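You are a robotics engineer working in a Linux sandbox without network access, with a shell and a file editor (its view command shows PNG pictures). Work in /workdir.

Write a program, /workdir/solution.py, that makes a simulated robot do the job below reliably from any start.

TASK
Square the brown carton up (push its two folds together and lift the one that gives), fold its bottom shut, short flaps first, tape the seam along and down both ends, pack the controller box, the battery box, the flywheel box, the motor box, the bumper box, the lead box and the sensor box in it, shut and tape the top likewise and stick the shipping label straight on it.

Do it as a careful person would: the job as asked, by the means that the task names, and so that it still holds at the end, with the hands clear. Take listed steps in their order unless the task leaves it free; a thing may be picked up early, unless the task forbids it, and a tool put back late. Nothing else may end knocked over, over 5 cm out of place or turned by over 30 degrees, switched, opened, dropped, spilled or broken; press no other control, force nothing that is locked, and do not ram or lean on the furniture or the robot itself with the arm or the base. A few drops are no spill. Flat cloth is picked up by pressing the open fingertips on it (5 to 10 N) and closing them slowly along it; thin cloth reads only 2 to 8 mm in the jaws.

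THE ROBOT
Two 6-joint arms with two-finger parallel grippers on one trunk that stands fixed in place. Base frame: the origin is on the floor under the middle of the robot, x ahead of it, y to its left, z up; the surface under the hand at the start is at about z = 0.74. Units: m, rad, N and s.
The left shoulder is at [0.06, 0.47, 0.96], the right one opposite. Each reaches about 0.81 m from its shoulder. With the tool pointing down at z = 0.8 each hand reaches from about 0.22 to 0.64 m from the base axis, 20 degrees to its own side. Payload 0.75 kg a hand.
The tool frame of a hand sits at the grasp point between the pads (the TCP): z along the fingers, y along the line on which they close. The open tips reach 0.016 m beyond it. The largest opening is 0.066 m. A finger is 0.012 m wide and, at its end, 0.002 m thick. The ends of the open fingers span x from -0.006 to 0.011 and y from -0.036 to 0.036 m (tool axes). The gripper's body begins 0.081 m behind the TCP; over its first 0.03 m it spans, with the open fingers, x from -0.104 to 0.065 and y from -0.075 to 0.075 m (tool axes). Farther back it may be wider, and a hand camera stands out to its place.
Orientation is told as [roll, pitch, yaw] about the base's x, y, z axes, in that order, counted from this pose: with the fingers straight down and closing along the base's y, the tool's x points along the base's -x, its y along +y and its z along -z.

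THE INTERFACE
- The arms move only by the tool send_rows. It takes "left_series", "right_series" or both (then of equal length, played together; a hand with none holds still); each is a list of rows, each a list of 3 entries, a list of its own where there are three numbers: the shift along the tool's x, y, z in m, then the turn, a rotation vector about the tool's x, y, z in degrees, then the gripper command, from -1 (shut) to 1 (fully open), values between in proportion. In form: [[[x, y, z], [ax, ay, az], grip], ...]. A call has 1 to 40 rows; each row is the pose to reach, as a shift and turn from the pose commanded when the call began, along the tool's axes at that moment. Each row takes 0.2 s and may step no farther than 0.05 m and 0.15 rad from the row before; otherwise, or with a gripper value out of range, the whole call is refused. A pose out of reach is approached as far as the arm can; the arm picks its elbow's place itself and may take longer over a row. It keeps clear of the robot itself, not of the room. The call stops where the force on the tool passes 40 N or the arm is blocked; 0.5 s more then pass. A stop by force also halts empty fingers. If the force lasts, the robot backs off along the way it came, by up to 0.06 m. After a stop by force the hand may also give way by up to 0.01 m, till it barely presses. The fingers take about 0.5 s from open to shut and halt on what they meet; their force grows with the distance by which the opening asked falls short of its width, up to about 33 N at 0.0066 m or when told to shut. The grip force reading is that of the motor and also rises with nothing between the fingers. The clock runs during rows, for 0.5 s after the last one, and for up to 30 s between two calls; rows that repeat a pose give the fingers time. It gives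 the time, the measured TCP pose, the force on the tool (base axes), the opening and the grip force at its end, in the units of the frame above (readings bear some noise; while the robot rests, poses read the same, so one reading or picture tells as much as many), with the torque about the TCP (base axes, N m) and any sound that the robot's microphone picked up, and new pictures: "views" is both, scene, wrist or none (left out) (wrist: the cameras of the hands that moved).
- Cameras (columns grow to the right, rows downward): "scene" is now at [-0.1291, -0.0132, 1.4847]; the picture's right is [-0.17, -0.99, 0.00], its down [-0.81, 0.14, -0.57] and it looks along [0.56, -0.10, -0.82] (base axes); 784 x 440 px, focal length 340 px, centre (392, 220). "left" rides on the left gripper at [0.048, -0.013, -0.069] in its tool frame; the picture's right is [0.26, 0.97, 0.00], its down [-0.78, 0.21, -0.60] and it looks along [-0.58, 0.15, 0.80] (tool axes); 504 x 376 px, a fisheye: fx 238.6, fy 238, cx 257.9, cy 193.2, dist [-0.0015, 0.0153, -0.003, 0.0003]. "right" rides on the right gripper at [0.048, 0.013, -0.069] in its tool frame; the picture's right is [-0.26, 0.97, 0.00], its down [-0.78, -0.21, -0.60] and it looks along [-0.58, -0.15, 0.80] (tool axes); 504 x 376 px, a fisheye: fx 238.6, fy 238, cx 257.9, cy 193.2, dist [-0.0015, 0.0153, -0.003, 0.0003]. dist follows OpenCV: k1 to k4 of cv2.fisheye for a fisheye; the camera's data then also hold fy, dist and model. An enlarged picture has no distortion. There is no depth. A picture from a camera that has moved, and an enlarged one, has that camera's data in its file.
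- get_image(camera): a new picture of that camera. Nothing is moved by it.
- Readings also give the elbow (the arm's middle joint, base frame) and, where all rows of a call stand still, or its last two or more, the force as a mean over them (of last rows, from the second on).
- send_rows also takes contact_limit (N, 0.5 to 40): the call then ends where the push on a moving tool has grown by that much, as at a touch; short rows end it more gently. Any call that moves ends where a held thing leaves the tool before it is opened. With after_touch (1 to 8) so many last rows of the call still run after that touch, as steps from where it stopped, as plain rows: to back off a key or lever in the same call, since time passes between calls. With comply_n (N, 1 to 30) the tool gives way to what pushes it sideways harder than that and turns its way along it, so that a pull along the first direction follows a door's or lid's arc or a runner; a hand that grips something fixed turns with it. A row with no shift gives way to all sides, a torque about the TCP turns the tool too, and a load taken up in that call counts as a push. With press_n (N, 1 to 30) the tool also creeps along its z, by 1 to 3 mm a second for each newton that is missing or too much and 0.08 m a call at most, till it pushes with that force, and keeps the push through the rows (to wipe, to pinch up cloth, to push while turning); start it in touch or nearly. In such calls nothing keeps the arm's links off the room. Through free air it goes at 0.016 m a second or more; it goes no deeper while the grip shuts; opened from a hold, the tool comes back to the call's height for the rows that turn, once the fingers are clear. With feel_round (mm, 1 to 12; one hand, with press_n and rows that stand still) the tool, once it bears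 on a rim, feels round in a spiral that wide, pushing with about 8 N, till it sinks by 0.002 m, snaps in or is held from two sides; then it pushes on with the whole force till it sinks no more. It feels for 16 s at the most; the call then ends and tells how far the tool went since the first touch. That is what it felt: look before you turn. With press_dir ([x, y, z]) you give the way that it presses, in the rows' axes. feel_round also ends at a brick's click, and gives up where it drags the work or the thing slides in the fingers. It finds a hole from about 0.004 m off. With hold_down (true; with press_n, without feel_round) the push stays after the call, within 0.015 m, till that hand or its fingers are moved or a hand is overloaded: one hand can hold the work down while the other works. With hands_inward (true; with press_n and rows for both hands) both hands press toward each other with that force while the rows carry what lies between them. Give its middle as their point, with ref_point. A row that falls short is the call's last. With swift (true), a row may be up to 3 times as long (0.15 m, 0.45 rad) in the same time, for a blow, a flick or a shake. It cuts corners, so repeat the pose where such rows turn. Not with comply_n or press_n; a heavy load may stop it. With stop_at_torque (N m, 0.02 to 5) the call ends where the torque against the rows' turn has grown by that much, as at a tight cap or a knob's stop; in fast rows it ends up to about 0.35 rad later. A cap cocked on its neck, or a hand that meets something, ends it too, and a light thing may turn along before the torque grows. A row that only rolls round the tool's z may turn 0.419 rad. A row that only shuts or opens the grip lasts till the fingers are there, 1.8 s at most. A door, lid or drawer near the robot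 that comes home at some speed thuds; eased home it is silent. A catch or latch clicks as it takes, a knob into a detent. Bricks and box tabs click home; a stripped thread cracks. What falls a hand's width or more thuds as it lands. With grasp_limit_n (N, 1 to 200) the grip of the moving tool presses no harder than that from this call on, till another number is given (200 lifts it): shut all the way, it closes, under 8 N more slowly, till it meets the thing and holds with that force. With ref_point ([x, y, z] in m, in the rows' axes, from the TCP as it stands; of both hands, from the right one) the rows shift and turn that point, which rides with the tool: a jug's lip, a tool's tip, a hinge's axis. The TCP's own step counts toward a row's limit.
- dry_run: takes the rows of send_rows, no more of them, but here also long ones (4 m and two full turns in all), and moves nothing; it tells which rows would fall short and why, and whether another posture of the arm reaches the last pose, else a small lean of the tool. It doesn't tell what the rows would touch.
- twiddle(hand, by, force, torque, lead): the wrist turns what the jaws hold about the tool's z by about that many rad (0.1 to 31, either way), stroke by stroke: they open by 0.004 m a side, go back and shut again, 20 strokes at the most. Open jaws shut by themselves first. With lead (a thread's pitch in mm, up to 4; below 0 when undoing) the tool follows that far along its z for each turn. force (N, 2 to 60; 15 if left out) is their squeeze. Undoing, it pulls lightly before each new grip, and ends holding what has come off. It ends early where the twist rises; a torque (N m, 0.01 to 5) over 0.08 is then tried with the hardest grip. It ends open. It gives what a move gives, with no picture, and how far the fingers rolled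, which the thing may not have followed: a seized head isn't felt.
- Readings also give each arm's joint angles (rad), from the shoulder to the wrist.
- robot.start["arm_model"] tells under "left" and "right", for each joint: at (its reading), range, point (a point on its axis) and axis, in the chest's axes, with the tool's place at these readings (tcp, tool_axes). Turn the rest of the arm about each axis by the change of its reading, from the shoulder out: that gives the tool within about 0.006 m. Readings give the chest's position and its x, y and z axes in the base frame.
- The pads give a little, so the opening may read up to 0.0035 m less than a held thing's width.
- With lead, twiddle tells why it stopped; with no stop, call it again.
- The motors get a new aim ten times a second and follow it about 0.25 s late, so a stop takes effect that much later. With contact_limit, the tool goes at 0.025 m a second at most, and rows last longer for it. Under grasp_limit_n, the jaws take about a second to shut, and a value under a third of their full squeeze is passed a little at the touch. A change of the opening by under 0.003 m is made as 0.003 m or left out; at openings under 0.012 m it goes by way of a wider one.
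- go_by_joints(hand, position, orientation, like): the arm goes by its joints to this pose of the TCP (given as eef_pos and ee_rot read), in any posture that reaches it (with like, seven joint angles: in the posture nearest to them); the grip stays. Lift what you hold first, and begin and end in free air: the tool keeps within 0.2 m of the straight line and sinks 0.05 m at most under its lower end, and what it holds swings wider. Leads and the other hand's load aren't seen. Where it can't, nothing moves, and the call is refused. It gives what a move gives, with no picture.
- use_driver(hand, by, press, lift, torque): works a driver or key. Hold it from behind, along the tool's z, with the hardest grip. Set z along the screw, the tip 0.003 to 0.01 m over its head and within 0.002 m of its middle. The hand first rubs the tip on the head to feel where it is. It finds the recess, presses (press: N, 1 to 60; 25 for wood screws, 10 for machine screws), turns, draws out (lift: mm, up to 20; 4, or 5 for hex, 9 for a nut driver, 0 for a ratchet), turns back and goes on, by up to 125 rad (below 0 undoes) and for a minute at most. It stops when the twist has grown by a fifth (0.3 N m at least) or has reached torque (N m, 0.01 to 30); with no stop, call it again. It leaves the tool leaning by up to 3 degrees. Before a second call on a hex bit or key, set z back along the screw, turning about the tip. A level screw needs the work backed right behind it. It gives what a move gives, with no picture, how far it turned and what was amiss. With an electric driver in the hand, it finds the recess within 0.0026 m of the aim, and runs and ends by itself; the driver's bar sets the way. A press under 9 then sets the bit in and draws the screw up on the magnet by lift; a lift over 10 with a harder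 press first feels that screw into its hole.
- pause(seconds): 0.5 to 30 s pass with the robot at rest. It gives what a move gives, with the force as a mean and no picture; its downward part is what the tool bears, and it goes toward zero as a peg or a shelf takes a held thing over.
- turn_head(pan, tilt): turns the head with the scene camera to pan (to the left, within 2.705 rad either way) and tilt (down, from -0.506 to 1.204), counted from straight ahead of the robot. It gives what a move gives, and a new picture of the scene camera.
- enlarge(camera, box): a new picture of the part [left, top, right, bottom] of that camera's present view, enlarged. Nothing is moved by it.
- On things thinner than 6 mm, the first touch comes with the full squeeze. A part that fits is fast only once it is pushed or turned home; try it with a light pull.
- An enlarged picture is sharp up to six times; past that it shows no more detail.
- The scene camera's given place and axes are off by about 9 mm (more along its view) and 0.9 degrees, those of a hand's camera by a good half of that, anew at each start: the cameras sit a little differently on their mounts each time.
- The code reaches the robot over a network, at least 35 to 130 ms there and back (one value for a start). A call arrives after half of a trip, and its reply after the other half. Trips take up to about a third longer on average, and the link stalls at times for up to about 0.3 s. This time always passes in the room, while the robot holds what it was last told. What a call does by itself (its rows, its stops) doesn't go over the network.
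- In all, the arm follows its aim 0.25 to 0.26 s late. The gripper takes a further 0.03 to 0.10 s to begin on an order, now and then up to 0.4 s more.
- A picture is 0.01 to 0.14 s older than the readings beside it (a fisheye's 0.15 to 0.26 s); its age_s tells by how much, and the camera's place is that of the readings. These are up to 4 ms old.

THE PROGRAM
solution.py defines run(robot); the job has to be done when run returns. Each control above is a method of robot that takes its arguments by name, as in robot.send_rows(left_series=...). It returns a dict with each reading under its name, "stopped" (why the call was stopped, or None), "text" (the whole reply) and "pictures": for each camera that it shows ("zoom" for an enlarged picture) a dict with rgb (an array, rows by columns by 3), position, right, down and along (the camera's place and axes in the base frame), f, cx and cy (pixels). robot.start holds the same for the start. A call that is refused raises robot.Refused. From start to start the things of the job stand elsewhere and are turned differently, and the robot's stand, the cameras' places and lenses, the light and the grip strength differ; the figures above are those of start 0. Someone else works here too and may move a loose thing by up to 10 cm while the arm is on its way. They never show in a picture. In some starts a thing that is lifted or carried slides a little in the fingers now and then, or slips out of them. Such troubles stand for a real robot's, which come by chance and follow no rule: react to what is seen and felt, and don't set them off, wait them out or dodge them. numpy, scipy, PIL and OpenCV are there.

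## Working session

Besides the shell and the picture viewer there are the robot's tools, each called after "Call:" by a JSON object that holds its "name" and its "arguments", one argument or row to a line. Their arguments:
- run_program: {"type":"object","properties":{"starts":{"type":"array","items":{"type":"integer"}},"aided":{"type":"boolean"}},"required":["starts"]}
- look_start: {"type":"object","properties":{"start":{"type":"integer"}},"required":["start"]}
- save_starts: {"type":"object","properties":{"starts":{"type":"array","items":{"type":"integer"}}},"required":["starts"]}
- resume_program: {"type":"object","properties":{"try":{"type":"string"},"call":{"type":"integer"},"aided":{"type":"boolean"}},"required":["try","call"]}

Start 0 reads:
t: 0.0
left_eef_pos: [0.3099, 0.1722, 1.0811]
left_ee_rot: [0.007, 0.005, -0.002]
left_force: [-0.7, 0.3, -0.5]
left_ft_torque: [0.01, 0.0, 0.01]
left_grip_width: 0.066
left_gripper_force: 0.0
left_joint angles: [0.873, 0.11, 0.0, 1.363, 0.0, 1.679, 0.869]
left_elbow: [0.1191, 0.3989, 1.2519]
right_eef_pos: [0.2771, -0.0865, 1.0564]
right_ee_rot: [-0.01, 0.005, 0.0]
right_force: [-0.6, 0.7, 0.0]
right_ft_torque: [0.04, 0.01, 0.03]
right_grip_width: 0.066
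right_gripper_force: 0.0
right_joint angles: [1.056, 0.295, 0.0, 1.185, 0.0, 1.672, 1.056]
right_elbow: [0.1309, -0.3438, 1.23]
chest position: [0.0001, 0.0001, 0.9599]
chest axes: [[1.0, 0.0, 0.0], [0.0, 1.0, 0.0], [0.0, 0.0, 1.0]]
head pan, tilt: [-0.169, 0.965]
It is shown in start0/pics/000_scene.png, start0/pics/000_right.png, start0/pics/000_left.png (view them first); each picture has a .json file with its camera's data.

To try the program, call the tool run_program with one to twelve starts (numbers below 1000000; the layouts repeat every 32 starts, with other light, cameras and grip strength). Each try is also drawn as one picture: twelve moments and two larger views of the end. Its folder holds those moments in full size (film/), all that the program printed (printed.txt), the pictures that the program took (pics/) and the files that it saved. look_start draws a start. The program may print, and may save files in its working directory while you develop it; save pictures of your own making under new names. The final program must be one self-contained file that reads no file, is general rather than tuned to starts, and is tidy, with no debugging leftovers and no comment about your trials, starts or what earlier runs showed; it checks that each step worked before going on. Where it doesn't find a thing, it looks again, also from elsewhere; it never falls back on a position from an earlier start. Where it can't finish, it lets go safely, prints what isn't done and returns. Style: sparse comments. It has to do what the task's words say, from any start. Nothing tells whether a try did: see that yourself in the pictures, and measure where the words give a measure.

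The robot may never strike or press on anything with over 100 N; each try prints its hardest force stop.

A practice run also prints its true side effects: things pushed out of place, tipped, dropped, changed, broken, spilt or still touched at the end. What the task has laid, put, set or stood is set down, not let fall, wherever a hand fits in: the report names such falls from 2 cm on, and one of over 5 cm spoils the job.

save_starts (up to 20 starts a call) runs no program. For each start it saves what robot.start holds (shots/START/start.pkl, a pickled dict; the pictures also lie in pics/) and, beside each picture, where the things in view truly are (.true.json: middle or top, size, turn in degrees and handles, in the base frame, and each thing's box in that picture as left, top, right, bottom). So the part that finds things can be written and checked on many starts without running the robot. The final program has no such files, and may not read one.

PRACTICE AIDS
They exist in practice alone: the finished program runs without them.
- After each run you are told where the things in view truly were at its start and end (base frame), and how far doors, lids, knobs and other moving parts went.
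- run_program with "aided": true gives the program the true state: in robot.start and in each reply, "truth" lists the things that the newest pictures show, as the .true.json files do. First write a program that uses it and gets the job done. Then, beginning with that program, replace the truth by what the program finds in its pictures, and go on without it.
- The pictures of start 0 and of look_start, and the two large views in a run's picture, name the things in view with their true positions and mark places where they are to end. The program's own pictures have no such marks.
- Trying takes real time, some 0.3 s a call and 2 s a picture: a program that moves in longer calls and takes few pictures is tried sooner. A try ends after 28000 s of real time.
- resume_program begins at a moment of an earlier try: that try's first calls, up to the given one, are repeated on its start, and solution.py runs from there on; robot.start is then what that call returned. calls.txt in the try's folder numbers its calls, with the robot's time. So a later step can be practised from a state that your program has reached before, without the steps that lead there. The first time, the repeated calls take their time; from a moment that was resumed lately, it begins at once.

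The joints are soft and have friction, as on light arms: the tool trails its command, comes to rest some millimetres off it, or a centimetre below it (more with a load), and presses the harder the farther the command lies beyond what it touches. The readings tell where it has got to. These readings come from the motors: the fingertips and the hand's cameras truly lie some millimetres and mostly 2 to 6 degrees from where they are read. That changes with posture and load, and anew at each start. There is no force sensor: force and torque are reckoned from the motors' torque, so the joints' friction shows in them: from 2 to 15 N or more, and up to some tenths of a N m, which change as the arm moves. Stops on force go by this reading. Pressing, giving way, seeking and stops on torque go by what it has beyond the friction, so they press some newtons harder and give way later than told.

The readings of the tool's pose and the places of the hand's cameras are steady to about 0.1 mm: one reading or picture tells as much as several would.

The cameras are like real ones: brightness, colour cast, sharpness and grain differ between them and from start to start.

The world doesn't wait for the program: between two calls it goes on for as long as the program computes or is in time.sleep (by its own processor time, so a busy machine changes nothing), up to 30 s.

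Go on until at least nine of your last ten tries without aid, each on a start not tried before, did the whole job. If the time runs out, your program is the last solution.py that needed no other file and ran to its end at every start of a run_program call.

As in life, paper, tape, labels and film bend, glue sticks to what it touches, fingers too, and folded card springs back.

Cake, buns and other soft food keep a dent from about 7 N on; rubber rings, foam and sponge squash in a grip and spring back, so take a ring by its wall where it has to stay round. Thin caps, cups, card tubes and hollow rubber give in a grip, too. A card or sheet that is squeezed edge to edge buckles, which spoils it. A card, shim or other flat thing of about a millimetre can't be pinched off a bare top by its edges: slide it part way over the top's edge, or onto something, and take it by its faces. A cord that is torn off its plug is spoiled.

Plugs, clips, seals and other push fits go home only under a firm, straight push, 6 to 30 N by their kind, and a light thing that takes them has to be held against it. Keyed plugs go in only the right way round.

```bash
cd /workdir; ls -laR . | head -100; nproc; free -g; python3 -V
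```

```text
.:
total 16
drwxr-xr-x  4 agent agent 4096 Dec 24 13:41 .
drwxr-xr-x 22 root  root  4096 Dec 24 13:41 ..
drwxr-xr-x  2 agent agent 4096 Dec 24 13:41 pics
drwxr-xr-x  3 agent agent 4096 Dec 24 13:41 start0

./pics:
total 8
drwxr-xr-x 2 agent agent 4096 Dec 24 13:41 .
drwxr-xr-x 4 agent agent 4096 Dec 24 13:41 ..

./start0:
total 12
drwxr-xr-x 3 agent agent 4096 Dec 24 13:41 .
drwxr-xr-x 4 agent agent 4096 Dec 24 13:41 ..
drwxr-xr-x 2 agent agent 4096 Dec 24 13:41 pics

./start0/pics:
total 1092
drwxr-xr-x 2 agent agent   4096 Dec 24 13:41 .
drwxr-xr-x 3 agent agent   4096 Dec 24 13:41 ..
-rw-r--r-- 1 agent agent    273 Jan  1  1970 000_left.json
-rw-r--r-- 1 agent agent 277103 Jan  1  1970 000_left.png
-rw-r--r-- 1 agent agent    277 Jan  1  1970 000_right.json
-rw-r--r-- 1 agent agent 296467 Jan  1  1970 000_right.png
-rw-r--r-- 1 agent agent    200 Jan  1  1970 000_scene.json
-rw-r--r-- 1 agent agent 517325 Jan  1  1970 000_scene.png
2
               total        used        free      shared  buff/cache   available
Mem:               3           0           3           0           0           3
Swap:              0           0           0
Python 3.13.15
```

View /workdir/start0/pics/000_scene.png

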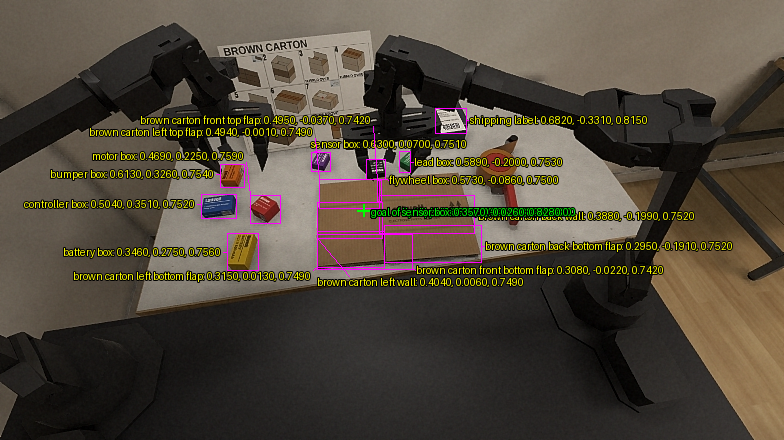

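View /workdir/start0/pics/000_right.png

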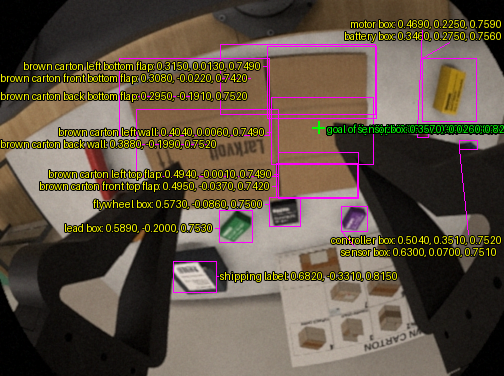

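View /workdir/start0/pics/000_left.png

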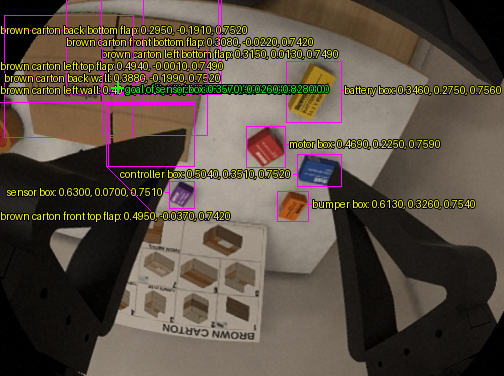

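Call:
{"name": "save_starts", "arguments": {
  "starts": [0,1,2,3,4,5,6,7,8,9,10,11,12,13,14,15]
}}

```text
shots/0: start.pkl, pics/000_scene.true.json, pics/000_right.true.json, pics/000_left.true.json
shots/1: start.pkl, pics/000_scene.true.json, pics/000_right.true.json, pics/000_left.true.json
shots/2: start.pkl, pics/000_scene.true.json, pics/000_right.true.json, pics/000_left.true.json
shots/3: start.pkl, pics/000_scene.true.json, pics/000_right.true.json, pics/000_left.true.json
shots/4: start.pkl, pics/000_scene.true.json, pics/000_right.true.json, pics/000_left.true.json
shots/5: start.pkl, pics/000_scene.true.json, pics/000_right.true.json, pics/000_left.true.json
shots/6: start.pkl, pics/000_scene.true.json, pics/000_right.true.json, pics/000_left.true.json
shots/7: start.pkl, pics/000_scene.true.json, pics/000_right.true.json, pics/000_left.true.json
shots/8: start.pkl, pics/000_scene.true.json, pics/000_right.true.json, pics/000_left.true.json
shots/9: start.pkl, pics/000_scene.true.json, pics/000_right.true.json, pics/000_left.true.json
shots/10: start.pkl, pics/000_scene.true.json, pics/000_right.true.json, pics/000_left.true.json
shots/11: start.pkl, pics/000_scene.true.json, pics/000_right.true.json, pics/000_left.true.json
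shots/12: start.pkl, pics/000_scene.true.json, pics/000_right.true.json, pics/000_left.true.json
shots/13: start.pkl, pics/000_scene.true.json, pics/000_right.true.json, pics/000_left.true.json
shots/14: start.pkl, pics/000_scene.true.json, pics/000_right.true.json, pics/000_left.true.json
shots/15: start.pkl, pics/000_scene.true.json, pics/000_right.true.json, pics/000_left.true.json
```

```bash
cd /workdir; cat start0/pics/*.json; ls shots shots/0 pics | head -80; pip list 2>/dev/null
```

```text
{"position": [0.2627, 0.1589, 1.1501], "right": [-0.2531, 0.9674, 0.0088], "down": [0.7807, 0.1988, 0.5924], "along": [0.5713, 0.1568, -0.8056], "f": 238.6, "cx": 257.9, "cy": 193.2, "fy": 238.0, "dist": [-0.0015, 0.0153, -0.003, 0.0003], "model": "fisheye", "age_s": 0.26}{"position": [0.2296, -0.0733, 1.1258], "right": [0.2577, 0.9661, -0.0118], "down": [0.7792, -0.2006, 0.5939], "along": [0.5714, -0.1622, -0.8044], "f": 238.6, "cx": 257.9, "cy": 193.2, "fy": 238.0, "dist": [-0.0015, 0.0153, -0.003, 0.0003], "model": "fisheye", "age_s": 0.189}{"position": [-0.1291, -0.0132, 1.4847], "right": [-0.1678, -0.9858, 0.0], "down": [-0.8108, 0.138, -0.5688], "along": [0.5607, -0.0954, -0.8225], "f": 340.3, "cx": 392.0, "cy": 220.0, "age_s": 0.035}pics:

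shots:
0
1
10
11
12
13
14
15
2
3
4
5
6
7
8
9

shots/0:
pics
start.pkl
```

```bash
cd /workdir; ls shots/0/pics; python3 -c "
import json
for n in ['scene']:
    d=json.load(open(f'shots/0/pics/000_{n}.true.json'))
    print(json.dumps(d,indent=None).replace('}, {','},\n{'))
"; python3 -c "
import pickle,numpy as np
np.set_printoptions(precision=4,suppress=True)
d=pickle.load(open('shots/0/start.pkl','rb'))
for k,v in d.items():
    if k=='pictures':
        for c,p in v.items(): print(c,{a:(b if a!='rgb' else b.shape) for a,b in p.items()})
    else: print(k,':',v)
"; python3 -c "
import numpy,scipy,cv2,PIL; print(numpy.__version__,scipy.__version__,cv2.__version__,PIL.__version__)
import pkgutil; print([m.name for m in pkgutil.iter_modules() if 'site-packages' in str(m.module_finder)])"
```

```text
000_left.json
000_left.png
000_left.true.json
000_right.json
000_right.png
000_right.true.json
000_scene.json
000_scene.png
000_scene.true.json
{"time_s": 0.0, "things": [{"name": "controller box", "centre": [0.504, 0.351, 0.752], "size": [0.078, 0.052, 0.024], "yaw": -90.0, "tilt": 0, "foot_top_z": [0.74, 0.764], "box": [201, 194, 236, 218]},
{"name": "brown carton inside", "top": [0.357, -0.026, 0.828], "size": [0.228, 0.158], "yaw": -94.0},
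{"name": "battery box", "centre": [0.346, 0.275, 0.756], "size": [0.088, 0.042, 0.032], "yaw": 169.0, "tilt": 0, "foot_top_z": [0.74, 0.772], "box": [227, 233, 258, 270]},
{"name": "flywheel box", "centre": [0.573, -0.086, 0.75], "size": [0.056, 0.056, 0.02], "yaw": 89.0, "tilt": 0, "foot_top_z": [0.74, 0.76], "box": [366, 159, 385, 179]},
{"name": "motor box", "centre": [0.469, 0.225, 0.759], "size": [0.05, 0.05, 0.038], "yaw": -131.0, "tilt": 0, "foot_top_z": [0.74, 0.778], "box": [250, 195, 280, 223]},
{"name": "bumper box", "centre": [0.613, 0.326, 0.754], "size": [0.064, 0.044, 0.028], "yaw": -10.0, "tilt": 0, "foot_top_z": [0.74, 0.768], "box": [220, 164, 244, 187]},
{"name": "lead box", "centre": [0.589, -0.2, 0.753], "size": [0.07, 0.04, 0.026], "yaw": 131.0, "tilt": 0, "foot_top_z": [0.74, 0.766], "box": [399, 151, 410, 172]},
{"name": "sensor box", "centre": [0.63, 0.07, 0.751], "size": [0.052, 0.038, 0.022], "yaw": 156.0, "tilt": 0, "foot_top_z": [0.74, 0.762], "box": [311, 152, 330, 171]},
{"name": "shipping label", "centre": [0.682, -0.331, 0.815], "size": [0.076, 0.114, 0.0], "yaw": -88.0, "tilt": 0, "foot_top_z": [0.814, 0.816], "box": [435, 108, 466, 133]},
{"name": "brown carton front bottom flap", "centre": [0.308, -0.022, 0.742], "handles": [[0.276, 0.02, 0.742]], "moves": "turns", "axis": [0.08, 1.0, 0.0], "pivot": [0.351, -0.025, 0.742], "now": 0.0, "shut_open": [90.0, 0.0], "box": [317, 234, 412, 269]},
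{"name": "brown carton back bottom flap", "centre": [0.295, -0.191, 0.752], "handles": [[0.257, -0.228, 0.752]], "moves": "turns", "axis": [-0.08, -1.0, 0.0], "pivot": [0.338, -0.195, 0.752], "now": 0.0, "shut_open": [90.0, 0.0], "box": [384, 225, 481, 262]},
{"name": "brown carton left bottom flap", "centre": [0.315, 0.013, 0.749], "handles": [[0.278, -0.012, 0.75]], "moves": "turns", "axis": [-0.08, -1.0, 0.03], "pivot": [0.358, 0.009, 0.749], "now": 0.0, "shut_open": [90.0, 0.0], "box": [317, 231, 384, 267]},
{"name": "brown carton back wall", "centre": [0.388, -0.199, 0.752], "moves": "turns", "axis": [-1.0, 0.08, 0.0], "pivot": [0.379, -0.318, 0.75], "now": 178.0, "shut_open": [90.0, 0.0], "box": [379, 195, 474, 233]},
{"name": "brown carton left wall", "centre": [0.404, 0.006, 0.749], "moves": "turns", "axis": [-1.0, 0.08, 0.0], "pivot": [0.398, -0.079, 0.75], "now": 2.0, "shut_open": [90.0, 0.0], "box": [317, 202, 382, 238]},
{"name": "brown carton left top flap", "centre": [0.494, -0.001, 0.749], "handles": [[0.529, -0.004, 0.749]], "moves": "turns", "axis": [0.08, 1.0, -0.03], "pivot": [0.451, 0.002, 0.749], "now": 0.0, "shut_open": [90.0, 0.0], "box": [319, 179, 379, 208]},
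{"name": "brown carton front top flap", "centre": [0.495, -0.037, 0.742], "handles": [[0.53, -0.039, 0.742]], "moves": "turns", "axis": [-0.08, -1.0, 0.0], "pivot": [0.452, -0.033, 0.742], "now": 0.0, "shut_open": [90.0, 0.0], "box": [377, 180, 381, 201]}]}
stopped : None
text : t: 0.0
left_eef_pos: [0.3099, 0.1722, 1.0811]
left_ee_rot: [0.007, 0.005, -0.002]
left_force: [-0.7, 0.3, -0.5]
left_ft_torque: [0.01, 0.0, 0.01]
left_grip_width: 0.066
left_gripper_force: 0.0
left_joint angles: [0.873, 0.11, 0.0, 1.363, 0.0, 1.679, 0.869]
left_elbow: [0.1191, 0.3989, 1.2519]
right_eef_pos: [0.2771, -0.0865, 1.0564]
right_ee_rot: [-0.01, 0.005, 0.0]
right_force: [-0.6, 0.7, 0.0]
right_ft_torque: [0.04, 0.01, 0.03]
right_grip_width: 0.066
right_gripper_force: 0.0
right_joint angles: [1.056, 0.295, 0.0, 1.185, 0.0, 1.672, 1.056]
right_elbow: [0.1309, -0.3438, 1.23]
chest position: [0.0001, 0.0001, 0.9599]
chest axes: [[1.0, 0.0, 0.0], [0.0, 1.0, 0.0], [0.0, 0.0, 1.0]]
head pan, tilt: [-0.169, 0.965]
t : 0.0
left_eef_pos : [0.3099, 0.1722, 1.0811]
left_ee_rot : [0.007, 0.005, -0.002]
left_force : [-0.7, 0.3, -0.5]
left_ft_torque : [0.01, 0.0, 0.01]
left_grip_width : 0.066
left_gripper_force : 0.0
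left_joint angles : [0.873, 0.11, 0.0, 1.363, 0.0, 1.679, 0.869]
left_elbow : [0.1191, 0.3989, 1.2519]
right_eef_pos : [0.2771, -0.0865, 1.0564]
right_ee_rot : [-0.01, 0.005, 0.0]
right_force : [-0.6, 0.7, 0.0]
right_ft_torque : [0.04, 0.01, 0.03]
right_grip_width : 0.066
right_gripper_force : 0.0
right_joint angles : [1.056, 0.295, 0.0, 1.185, 0.0, 1.672, 1.056]
right_elbow : [0.1309, -0.3438, 1.23]
chest position : [0.0001, 0.0001, 0.9599]
chest axes : [[1.0, 0.0, 0.0], [0.0, 1.0, 0.0], [0.0, 0.0, 1.0]]
head pan, tilt : [-0.169, 0.965]
scene {'position': array([-0.1291, -0.0132,  1.4847]), 'right': array([-0.1678, -0.9858,  0.    ]), 'down': array([-0.8108,  0.138 , -0.5688]), 'along': array([ 0.5607, -0.0954, -0.8225]), 'f': 340.3, 'cx': 392.0, 'cy': 220.0, 'age_s': 0.035, 'rgb': (440, 784, 3)}
right {'position': array([ 0.2296, -0.0733,  1.1258]), 'right': array([ 0.2577,  0.9661, -0.0118]), 'down': array([ 0.7792, -0.2006,  0.5939]), 'along': array([ 0.5714, -0.1622, -0.8044]), 'f': 238.6, 'cx': 257.9, 'cy': 193.2, 'fy': 238.0, 'dist': array([-0.0015,  0.0153, -0.003 ,  0.0003]), 'model': 'fisheye', 'age_s': 0.189, 'rgb': (376, 504, 3)}
left {'position': array([0.2627, 0.1589, 1.1501]), 'right': array([-0.2531,  0.9674,  0.0088]), 'down': array([0.7807, 0.1988, 0.5924]), 'along': array([ 0.5713,  0.1568, -0.8056]), 'f': 238.6, 'cx': 257.9, 'cy': 193.2, 'fy': 238.0, 'dist': array([-0.0015,  0.0153, -0.003 ,  0.0003]), 'model': 'fisheye', 'age_s': 0.26, 'rgb': (376, 504, 3)}
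arm_model : {'left': {'at': [0.87232, 0.1103, 0.0, 1.3631, 0.00052, 1.67813, 0.87005], 'range': [[-3.05433, 3.05433], [-1.81514, 1.22173], [0.0, 0.0], [0.03491, 3.10669], [-3.05433, 3.05433], [-1.8326, 2.19911], [-3.05433, 3.05433]], 'point': [[0.06, 0.47, -0.0481], [0.06, 0.47, 0.0], [0.06, 0.47, 0.0], [0.1193, 0.3994, 0.2916], [0.2473, 0.247, 0.3111], [0.3113, 0.1707, 0.3208], [0.3106, 0.1715, 0.2161]], 'axis': [[0.0, 0.0, -1.0], [0.7658, 0.6431, 0.0], [0.0, 0.0, 0.0], [0.7658, 0.6431, 0.0], [-0.64, 0.7622, -0.0972], [0.7658, 0.643, -0.0005], [0.0068, -0.0073, 1.0]], 'slides': [False, False, False, False, False, False, False], 'tcp': [0.31, 0.1722, 0.1211], 'tool_axes': [[-1.0, 0.0016, 0.006], [0.0016, 1.0, 0.0073], [-0.006, 0.0073, -1.0]]}, 'right': {'at': [1.05575, 0.29566, 0.0, 1.1856, 0.00017, 1.67203, 1.0554], 'range': [[-3.05433, 3.05433], [-1.81514, 1.22173], [0.0, 0.0], [0.03491, 3.10669], [-3.05433, 3.05433], [-1.8326, 2.19911], [-3.05433, 3.05433]], 'point': [[0.06, -0.47, -0.048], [0.06, -0.47, 0.0], [0.06, -0.47, 0.0], [0.1311, -0.3444, 0.2696], [0.2292, -0.171, 0.2875], [0.2783, -0.0843, 0.2965], [0.2777, -0.0854, 0.1917]], 'axis': [[0.0, 0.0, 1.0], [-0.8703, 0.4926, 0.0], [0.0, 0.0, 0.0], [-0.8703, 0.4926, 0.0], [0.4906, 0.8668, 0.0894], [-0.8703, 0.4926, 0.0002], [-0.0059, -0.0101, -0.9999]], 'slides': [False, False, False, False, False, False, False], 'tcp': [0.2772, -0.0863, 0.0967], 'tool_axes': [[-1.0, 0.0005, 0.0051], [0.0004, 0.9999, -0.0101], [-0.0051, -0.0101, -0.9999]]}}
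2.3.5 1.16.1 4.12.0 12.3.0
['OpenGL', 'PIL', 'absl', 'etils', 'fsspec', 'glfw', 'importlib_resources', 'mujoco', 'numpy', 'scipy', 'typing_extensions', 'zipp']
```

```bash
cd /workdir; cat > solution.py <<'E'
import json
import numpy as np
from PIL import Image
def run(robot):
    print(json.dumps(robot.start.get("truth"), indent=0)[:200])
    print([a for a in dir(robot) if not a.startswith('_')])
    r = robot.enlarge(camera="scene", box=[205, 20, 385, 160])
    print(r["text"])
    r = robot.enlarge(camera="left", box=[100, 210, 290, 350])
    r = robot.enlarge(camera="right", box=[260, 230, 440, 375])
    r = robot.enlarge(camera="scene", box=[440, 120, 570, 240])
    r = robot.enlarge(camera="scene", box=[400, 85, 500, 165])
    r = robot.enlarge(camera="scene", box=[300, 165, 500, 280])
    r = robot.enlarge(camera="scene", box=[300, 220, 400, 280])
    r = robot.enlarge(camera="scene", box=[400, 210, 500, 270])
    r = robot.turn_head(pan=0, tilt=0.9)
    print(r["text"])
    json.dump(r.get("truth"), open("truth.json", "w"))
E
python3 -c "
from PIL import Image
ims=[Image.open(f'shots/{i}/pics/000_scene.png') for i in range(16)]
for k in range(2):
    W=Image.new('RGB',(784*2,330*4))
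    for i in range(8): W.paste(ims[k*8+i].crop((0,0,784,330)),((i%2)*784,(i//2)*330))
    W.save(f'pics/all{k}.png')
"
```

```text
(no output)
```

Call:
{"name": "run_program", "arguments": {
  "starts": [0],
  "aided": true
}}

```text
start 0: the program ran to its end; ended at 2 s after 9 calls; force stops 0; side effects: none; picture: runs/002_start0/film.png
truly, at the start (base frame, m): controller box middle [0.504, 0.351, 0.752], turned -90.0 degrees; brown carton inside top [0.357, -0.026, 0.828], turned -94.0 degrees; battery box middle [0.346, 0.275, 0.756], turned 169.0 degrees; flywheel box middle [0.573, -0.086, 0.75], turned 89.0 degrees; motor box middle [0.469, 0.225, 0.759], turned -131.0 degrees; bumper box middle [0.613, 0.326, 0.754], turned -10.0 degrees; lead box middle [0.589, -0.2, 0.753], turned 131.0 degrees; sensor box middle [0.63, 0.07, 0.751], turned 156.0 degrees; shipping label middle [0.682, -0.331, 0.815], turned -88.0 degrees; brown carton front bottom flap middle [0.308, -0.022, 0.742], turned to 0.0 degrees (shut 90.0, open 0.0); brown carton back bottom flap middle [0.295, -0.191, 0.752], turned to 0.0 degrees (shut 90.0, open 0.0); brown carton left bottom flap middle [0.315, 0.013, 0.749], turned to 0.0 degrees (shut 90.0, open 0.0); brown carton back wall middle [0.388, -0.199, 0.752], turned to 178.0 degrees (shut 90.0, open 0.0); brown carton left wall middle [0.404, 0.006, 0.749], turned to 2.0 degrees (shut 90.0, open 0.0); brown carton left top flap middle [0.494, -0.001, 0.749], turned to 0.0 degrees (shut 90.0, open 0.0); brown carton front top flap middle [0.495, -0.037, 0.742], turned to 0.0 degrees (shut 90.0, open 0.0)
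truly, at the end (base frame, m): controller box middle [0.504, 0.351, 0.752], turned -90.0 degrees; brown carton inside top [0.357, -0.026, 0.828], turned -94.0 degrees; battery box middle [0.346, 0.275, 0.756], turned 169.0 degrees; flywheel box middle [0.573, -0.086, 0.75], turned 89.0 degrees; motor box middle [0.469, 0.225, 0.759], turned -131.0 degrees; bumper box middle [0.613, 0.326, 0.754], turned -10.0 degrees; lead box middle [0.589, -0.2, 0.753], turned 131.0 degrees; sensor box middle [0.63, 0.07, 0.751], turned 156.0 degrees; shipping label middle [0.682, -0.331, 0.815], turned -88.0 degrees; brown carton front bottom flap middle [0.308, -0.022, 0.742], turned to 0.0 degrees (shut 90.0, open 0.0); brown carton back bottom flap middle [0.295, -0.191, 0.752], turned to 0.0 degrees (shut 90.0, open 0.0); brown carton left bottom flap middle [0.315, 0.013, 0.749], turned to 0.0 degrees (shut 90.0, open 0.0); brown carton right bottom flap middle [0.296, -0.227, 0.745], turned to -0.0 degrees (shut 90.0, open 0.0); brown carton back wall middle [0.388, -0.199, 0.752], turned to 178.0 degrees (shut 90.0, open 0.0); brown carton left wall middle [0.404, 0.006, 0.749], turned to 2.0 degrees (shut 90.0, open 0.0); brown carton left top flap middle [0.494, -0.001, 0.749], turned to 0.0 degrees (shut 90.0, open 0.0)
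truly, parts that move: brown carton front bottom flap turns from 90 (shut) to 0 (open) degrees: 0 at the start, 0 to 0 on the way, 0 at the end; brown carton back bottom flap turns from 90 (shut) to 0 (open) degrees: 0 at the start, 0 to 0 on the way, 0 at the end; brown carton left bottom flap turns from 90 (shut) to 0 (open) degrees: 0 at the start, 0 to 0 on the way, 0 at the end; brown carton back wall turns from 90 (shut) to 0 (open) degrees: 178 at the start, 178 to 178 on the way, 178 at the end; brown carton left wall turns from 90 (shut) to 0 (open) degrees: 2 at the start, 2 to 2 on the way, 2 at the end; brown carton left top flap turns from 90 (shut) to 0 (open) degrees: 0 at the start, 0 to 0 on the way, 0 at the end; brown carton front top flap turns from 90 (shut) to 0 (open) degrees: 0 at the start, 0 to 0 on the way, 0 at the end; brown carton right bottom flap turns from 90 (shut) to 0 (open) degrees: -0 at the start, -0 to -0 on the way, -0 at the end
[
{
"name": "controller box",
"centre": [
0.504,
0.351,
0.752
],
"size": [
0.078,
0.052,
0.024
],
"yaw": -90.0,
"tilt": 0,
"foot_top_z": [
0.74,
0.764
]
},
{
"name": "brown carton inside",
"top": [
0.
['Refused', 'start']
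3.14 times; it has an f, cx and cy of its own
t: 1.6
left_eef_pos: [0.3102, 0.1723, 1.0812]
left_ee_rot: [0.009, 0.003, -0.002]
left_force: [-1.0, 1.3, -1.0]
left_ft_torque: [-0.05, 0.02, 0.01]
left_grip_width: 0.066
left_gripper_force: 0.1
left_joint angles: [0.873, 0.11, 0.0, 1.363, -0.002, 1.679, 0.869]
left_elbow: [0.1191, 0.3989, 1.2519]
right_eef_pos: [0.2771, -0.0865, 1.0566]
right_ee_rot: [-0.01, 0.005, 0.0]
right_force: [-1.7, -1.0, -0.8]
right_ft_torque: [0.1, -0.04, 0.01]
right_grip_width: 0.066
right_gripper_force: 0.1
right_joint angles: [1.056, 0.295, 0.0, 1.185, 0.0, 1.672, 1.056]
right_elbow: [0.1309, -0.3438, 1.23]
chest position: [0.0001, 0.0001, 0.9599]
chest axes: [[1.0, 0.0, 0.0], [0.0, 1.0, 0.0], [0.0, 0.0, 1.0]]
head pan, tilt: [0.0, 0.902]
```

View /workdir/pics/all0.png

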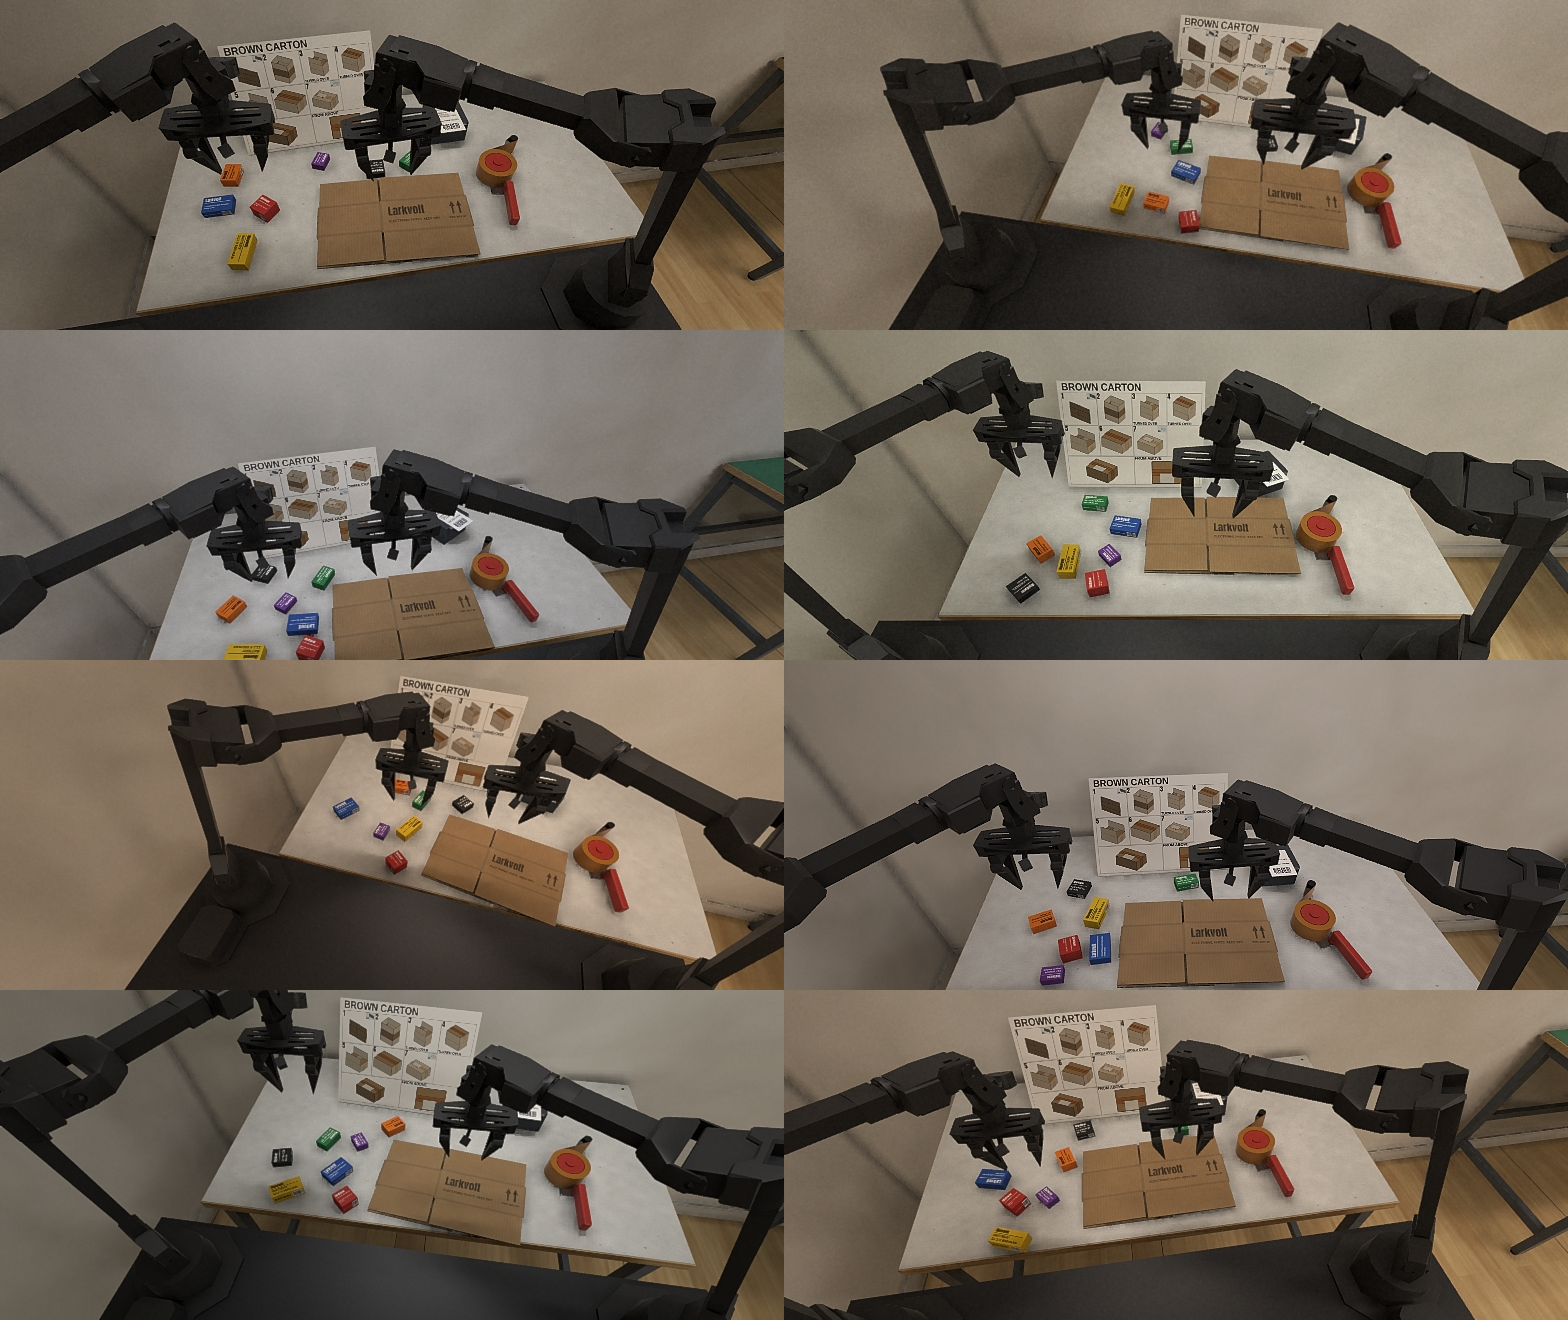

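View /workdir/pics/all1.png

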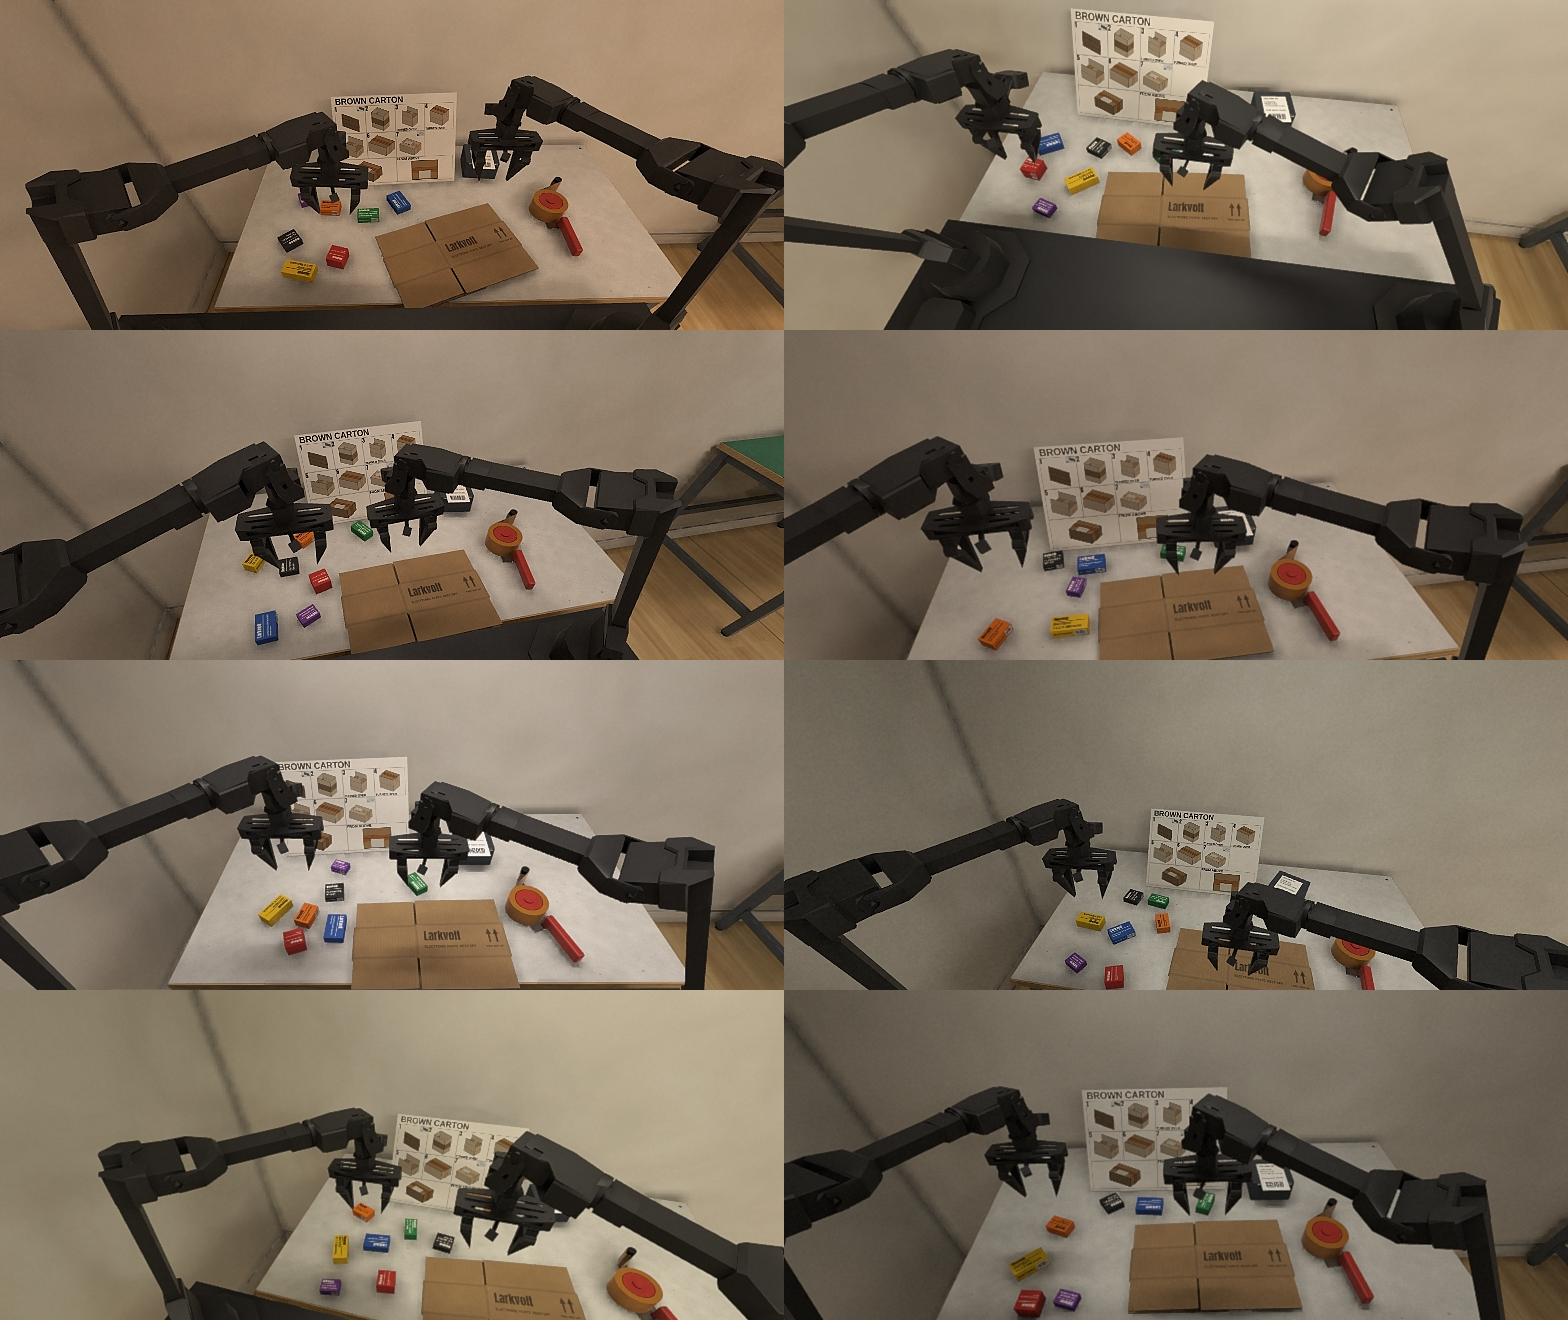

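```bash
cd /workdir; ls -R runs/002_start0; cat runs/002_start0/calls.txt; cat runs/002_start0/truth.json; python3 -c "
from PIL import Image; import glob
for f in sorted(glob.glob('runs/002_start0/pics/*.png')): print(f, Image.open(f).size)"
```

```text
runs/002_start0:
calls.txt
film
film.png
pics
printed.txt
solution.py
truth.json

runs/002_start0/film:
00_0s.png
01_0s.png
02_0s.png
03_2s.png
04_2s.png
05_2s.png
06_2s.png
07_2s.png
08_2s.png
09_2s.png
10_2s.png
11_2s.png

runs/002_start0/pics:
000_left.json
000_left.png
000_right.json
000_right.png
000_scene.json
000_scene.png
001_zoom.json
001_zoom.png
002_zoom.json
002_zoom.png
003_zoom.json
003_zoom.png
004_zoom.json
004_zoom.png
005_zoom.json
005_zoom.png
006_zoom.json
006_zoom.png
007_zoom.json
007_zoom.png
008_zoom.json
008_zoom.png
009_scene.json
009_scene.png
1 0.1 s enlarge
2 0.1 s enlarge
3 0.2 s enlarge
4 0.2 s enlarge
5 0.3 s enlarge
6 0.3 s enlarge
7 0.3 s enlarge
8 0.4 s enlarge
9 1.6 s turn_head
[{"name": "controller box", "centre": [0.504, 0.351, 0.752], "size": [0.078, 0.052, 0.024], "yaw": -90.0, "tilt": 0, "foot_top_z": [0.74, 0.764]}, {"name": "brown carton inside", "top": [0.357, -0.026, 0.828], "size": [0.228, 0.158], "yaw": -94.0}, {"name": "battery box", "centre": [0.346, 0.275, 0.756], "size": [0.088, 0.042, 0.032], "yaw": 169.0, "tilt": 0, "foot_top_z": [0.74, 0.772]}, {"name": "flywheel box", "centre": [0.573, -0.086, 0.75], "size": [0.056, 0.056, 0.02], "yaw": 89.0, "tilt": 0, "foot_top_z": [0.74, 0.76]}, {"name": "motor box", "centre": [0.469, 0.225, 0.759], "size": [0.05, 0.05, 0.038], "yaw": -131.0, "tilt": 0, "foot_top_z": [0.74, 0.778]}, {"name": "bumper box", "centre": [0.613, 0.326, 0.754], "size": [0.064, 0.044, 0.028], "yaw": -10.0, "tilt": 0, "foot_top_z": [0.74, 0.768]}, {"name":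 "lead box", "centre": [0.589, -0.2, 0.753], "size": [0.07, 0.04, 0.026], "yaw": 131.0, "tilt": 0, "foot_top_z": [0.74, 0.766]}, {"name": "sensor box", "centre": [0.63, 0.07, 0.751], "size": [0.052, 0.038, 0.022], "yaw": 156.0, "tilt": 0, "foot_top_z": [0.74, 0.762]}, {"name": "shipping label", "centre": [0.682, -0.331, 0.815], "size": [0.076, 0.114, 0.0], "yaw": -88.0, "tilt": 0, "foot_top_z": [0.814, 0.816]}, {"name": "brown carton front bottom flap", "centre": [0.308, -0.022, 0.742], "handles": [[0.276, 0.02, 0.742]], "moves": "turns", "axis": [0.08, 1.0, 0.0], "pivot": [0.351, -0.025, 0.742], "now": 0.0, "shut_open": [90.0, 0.0]}, {"name": "brown carton back bottom flap", "centre": [0.295, -0.191, 0.752], "handles": [[0.257, -0.228, 0.752]], "moves": "turns", "axis": [-0.08, -1.0, 0.0], "pivot": [0.338, -0.195, 0.752], "now": 0.0, "shut_open": [90.0, 0.0]}, {"name": "brown carton left bottom flap", "centre": [0.315, 0.013, 0.749], "handles": [[0.278, -0.012, 0.75]], "moves": "turns", "axis": [-0.08, -1.0, 0.03], "pivot": [0.358, 0.009, 0.749], "now": 0.0, "shut_open": [90.0, 0.0]}, {"name": "brown carton right bottom flap", "centre": [0.296, -0.227, 0.745], "handles": [[0.263, -0.197, 0.744]], "moves": "turns", "axis": [0.08, 1.0, -0.03], "pivot": [0.339, -0.23, 0.745], "now": -0.0, "shut_open": [90.0, 0.0]}, {"name": "brown carton back wall", "centre": [0.388, -0.199, 0.752], "moves": "turns", "axis": [-1.0, 0.08, 0.0], "pivot": [0.379, -0.318, 0.75], "now": 178.0, "shut_open": [90.0, 0.0]}, {"name": "brown carton left wall", "centre": [0.404, 0.006, 0.749], "moves": "turns", "axis": [-1.0, 0.08, 0.0], "pivot": [0.398, -0.079, 0.75], "now": 2.0, "shut_open": [90.0, 0.0]}, {"name": "brown carton left top flap", "centre": [0.494, -0.001, 0.749], "handles": [[0.529, -0.004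, 0.749]], "moves": "turns", "axis": [0.08, 1.0, -0.03], "pivot": [0.451, 0.002, 0.749], "now": 0.0, "shut_open": [90.0, 0.0]}]runs/002_start0/pics/000_left.png (504, 376)
runs/002_start0/pics/000_right.png (504, 376)
runs/002_start0/pics/000_scene.png (784, 440)
runs/002_start0/pics/001_zoom.png (784, 440)
runs/002_start0/pics/002_zoom.png (504, 504)
runs/002_start0/pics/003_zoom.png (504, 504)
runs/002_start0/pics/004_zoom.png (784, 440)
runs/002_start0/pics/005_zoom.png (784, 440)
runs/002_start0/pics/006_zoom.png (784, 440)
runs/002_start0/pics/007_zoom.png (784, 440)
runs/002_start0/pics/008_zoom.png (784, 440)
runs/002_start0/pics/009_scene.png (784, 440)
```

View /workdir/runs/002_start0/film.png

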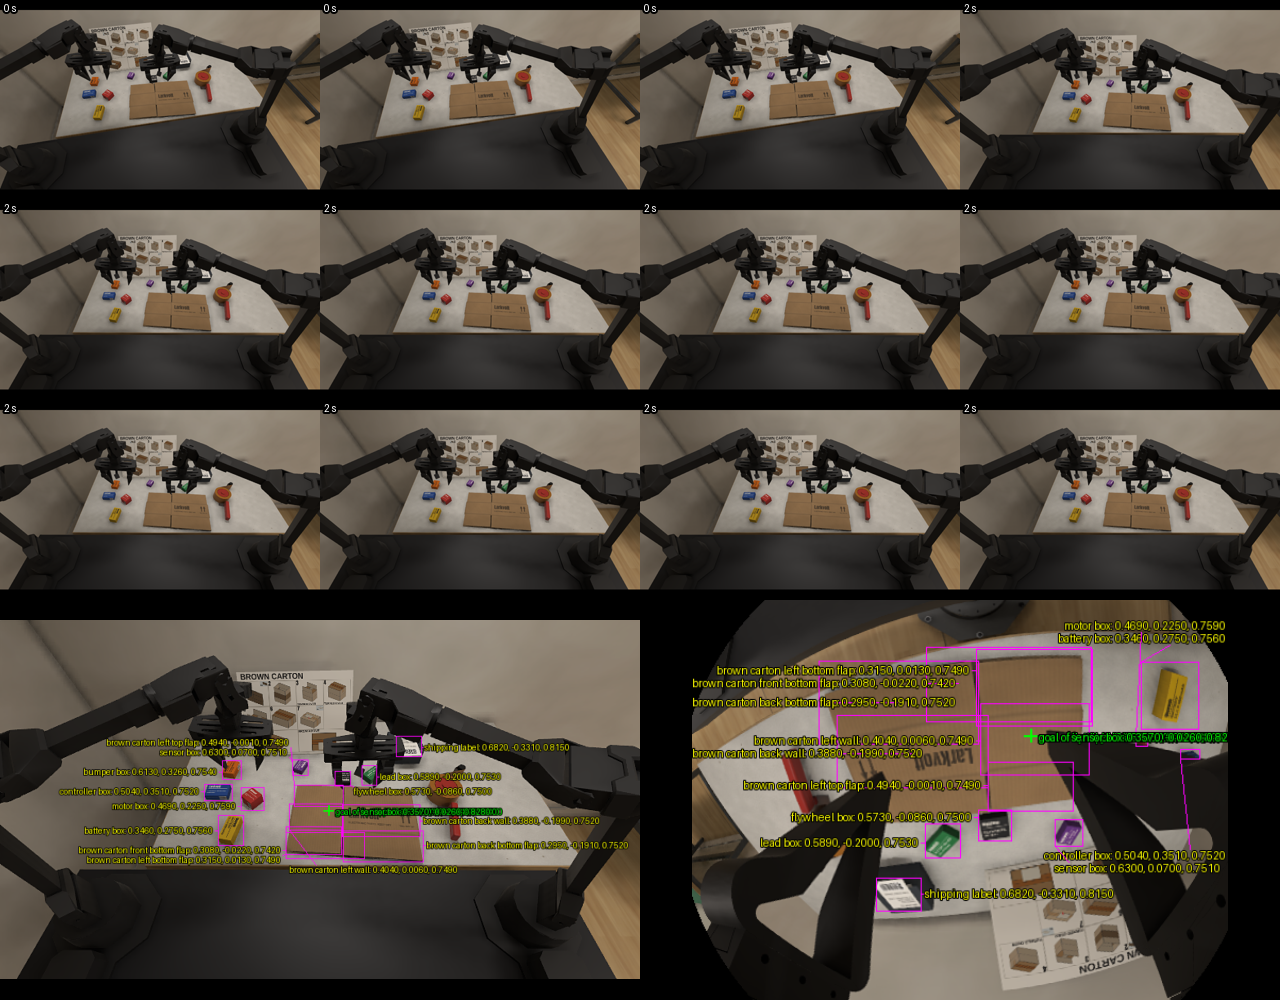

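```bash
cd /workdir; cat > mont.py <<'E'
import sys
from PIL import Image, ImageDraw
def mont(files, out, cols=2, w=784):
    ims=[]
    for f in files:
        im=Image.open(f).convert('RGB'); s=w/im.width
        im=im.resize((w,int(im.height*s)),Image.LANCZOS)
        ImageDraw.Draw(im).text((3,3),f.split('/')[-1],fill=(255,255,0)); ims.append(im)
    rows=[ims[i:i+cols] for i in range(0,len(ims),cols)]
    H=sum(max(i.height for i in r) for r in rows)
    W=Image.new('RGB',(w*cols,H)); y=0
    for r in rows:
        for k,i in enumerate(r): W.paste(i,(k*w,y))
        y+=max(i.height for i in r)
    W.save(out)
if __name__=='__main__':
    mont(sys.argv[4:],sys.argv[1],int(sys.argv[2]),int(sys.argv[3]))
E
python3 mont.py pics/m.png 2 784 runs/002_start0/pics/00{1,4,5,6,7,8}_zoom.png
```

```text
(no output)
```

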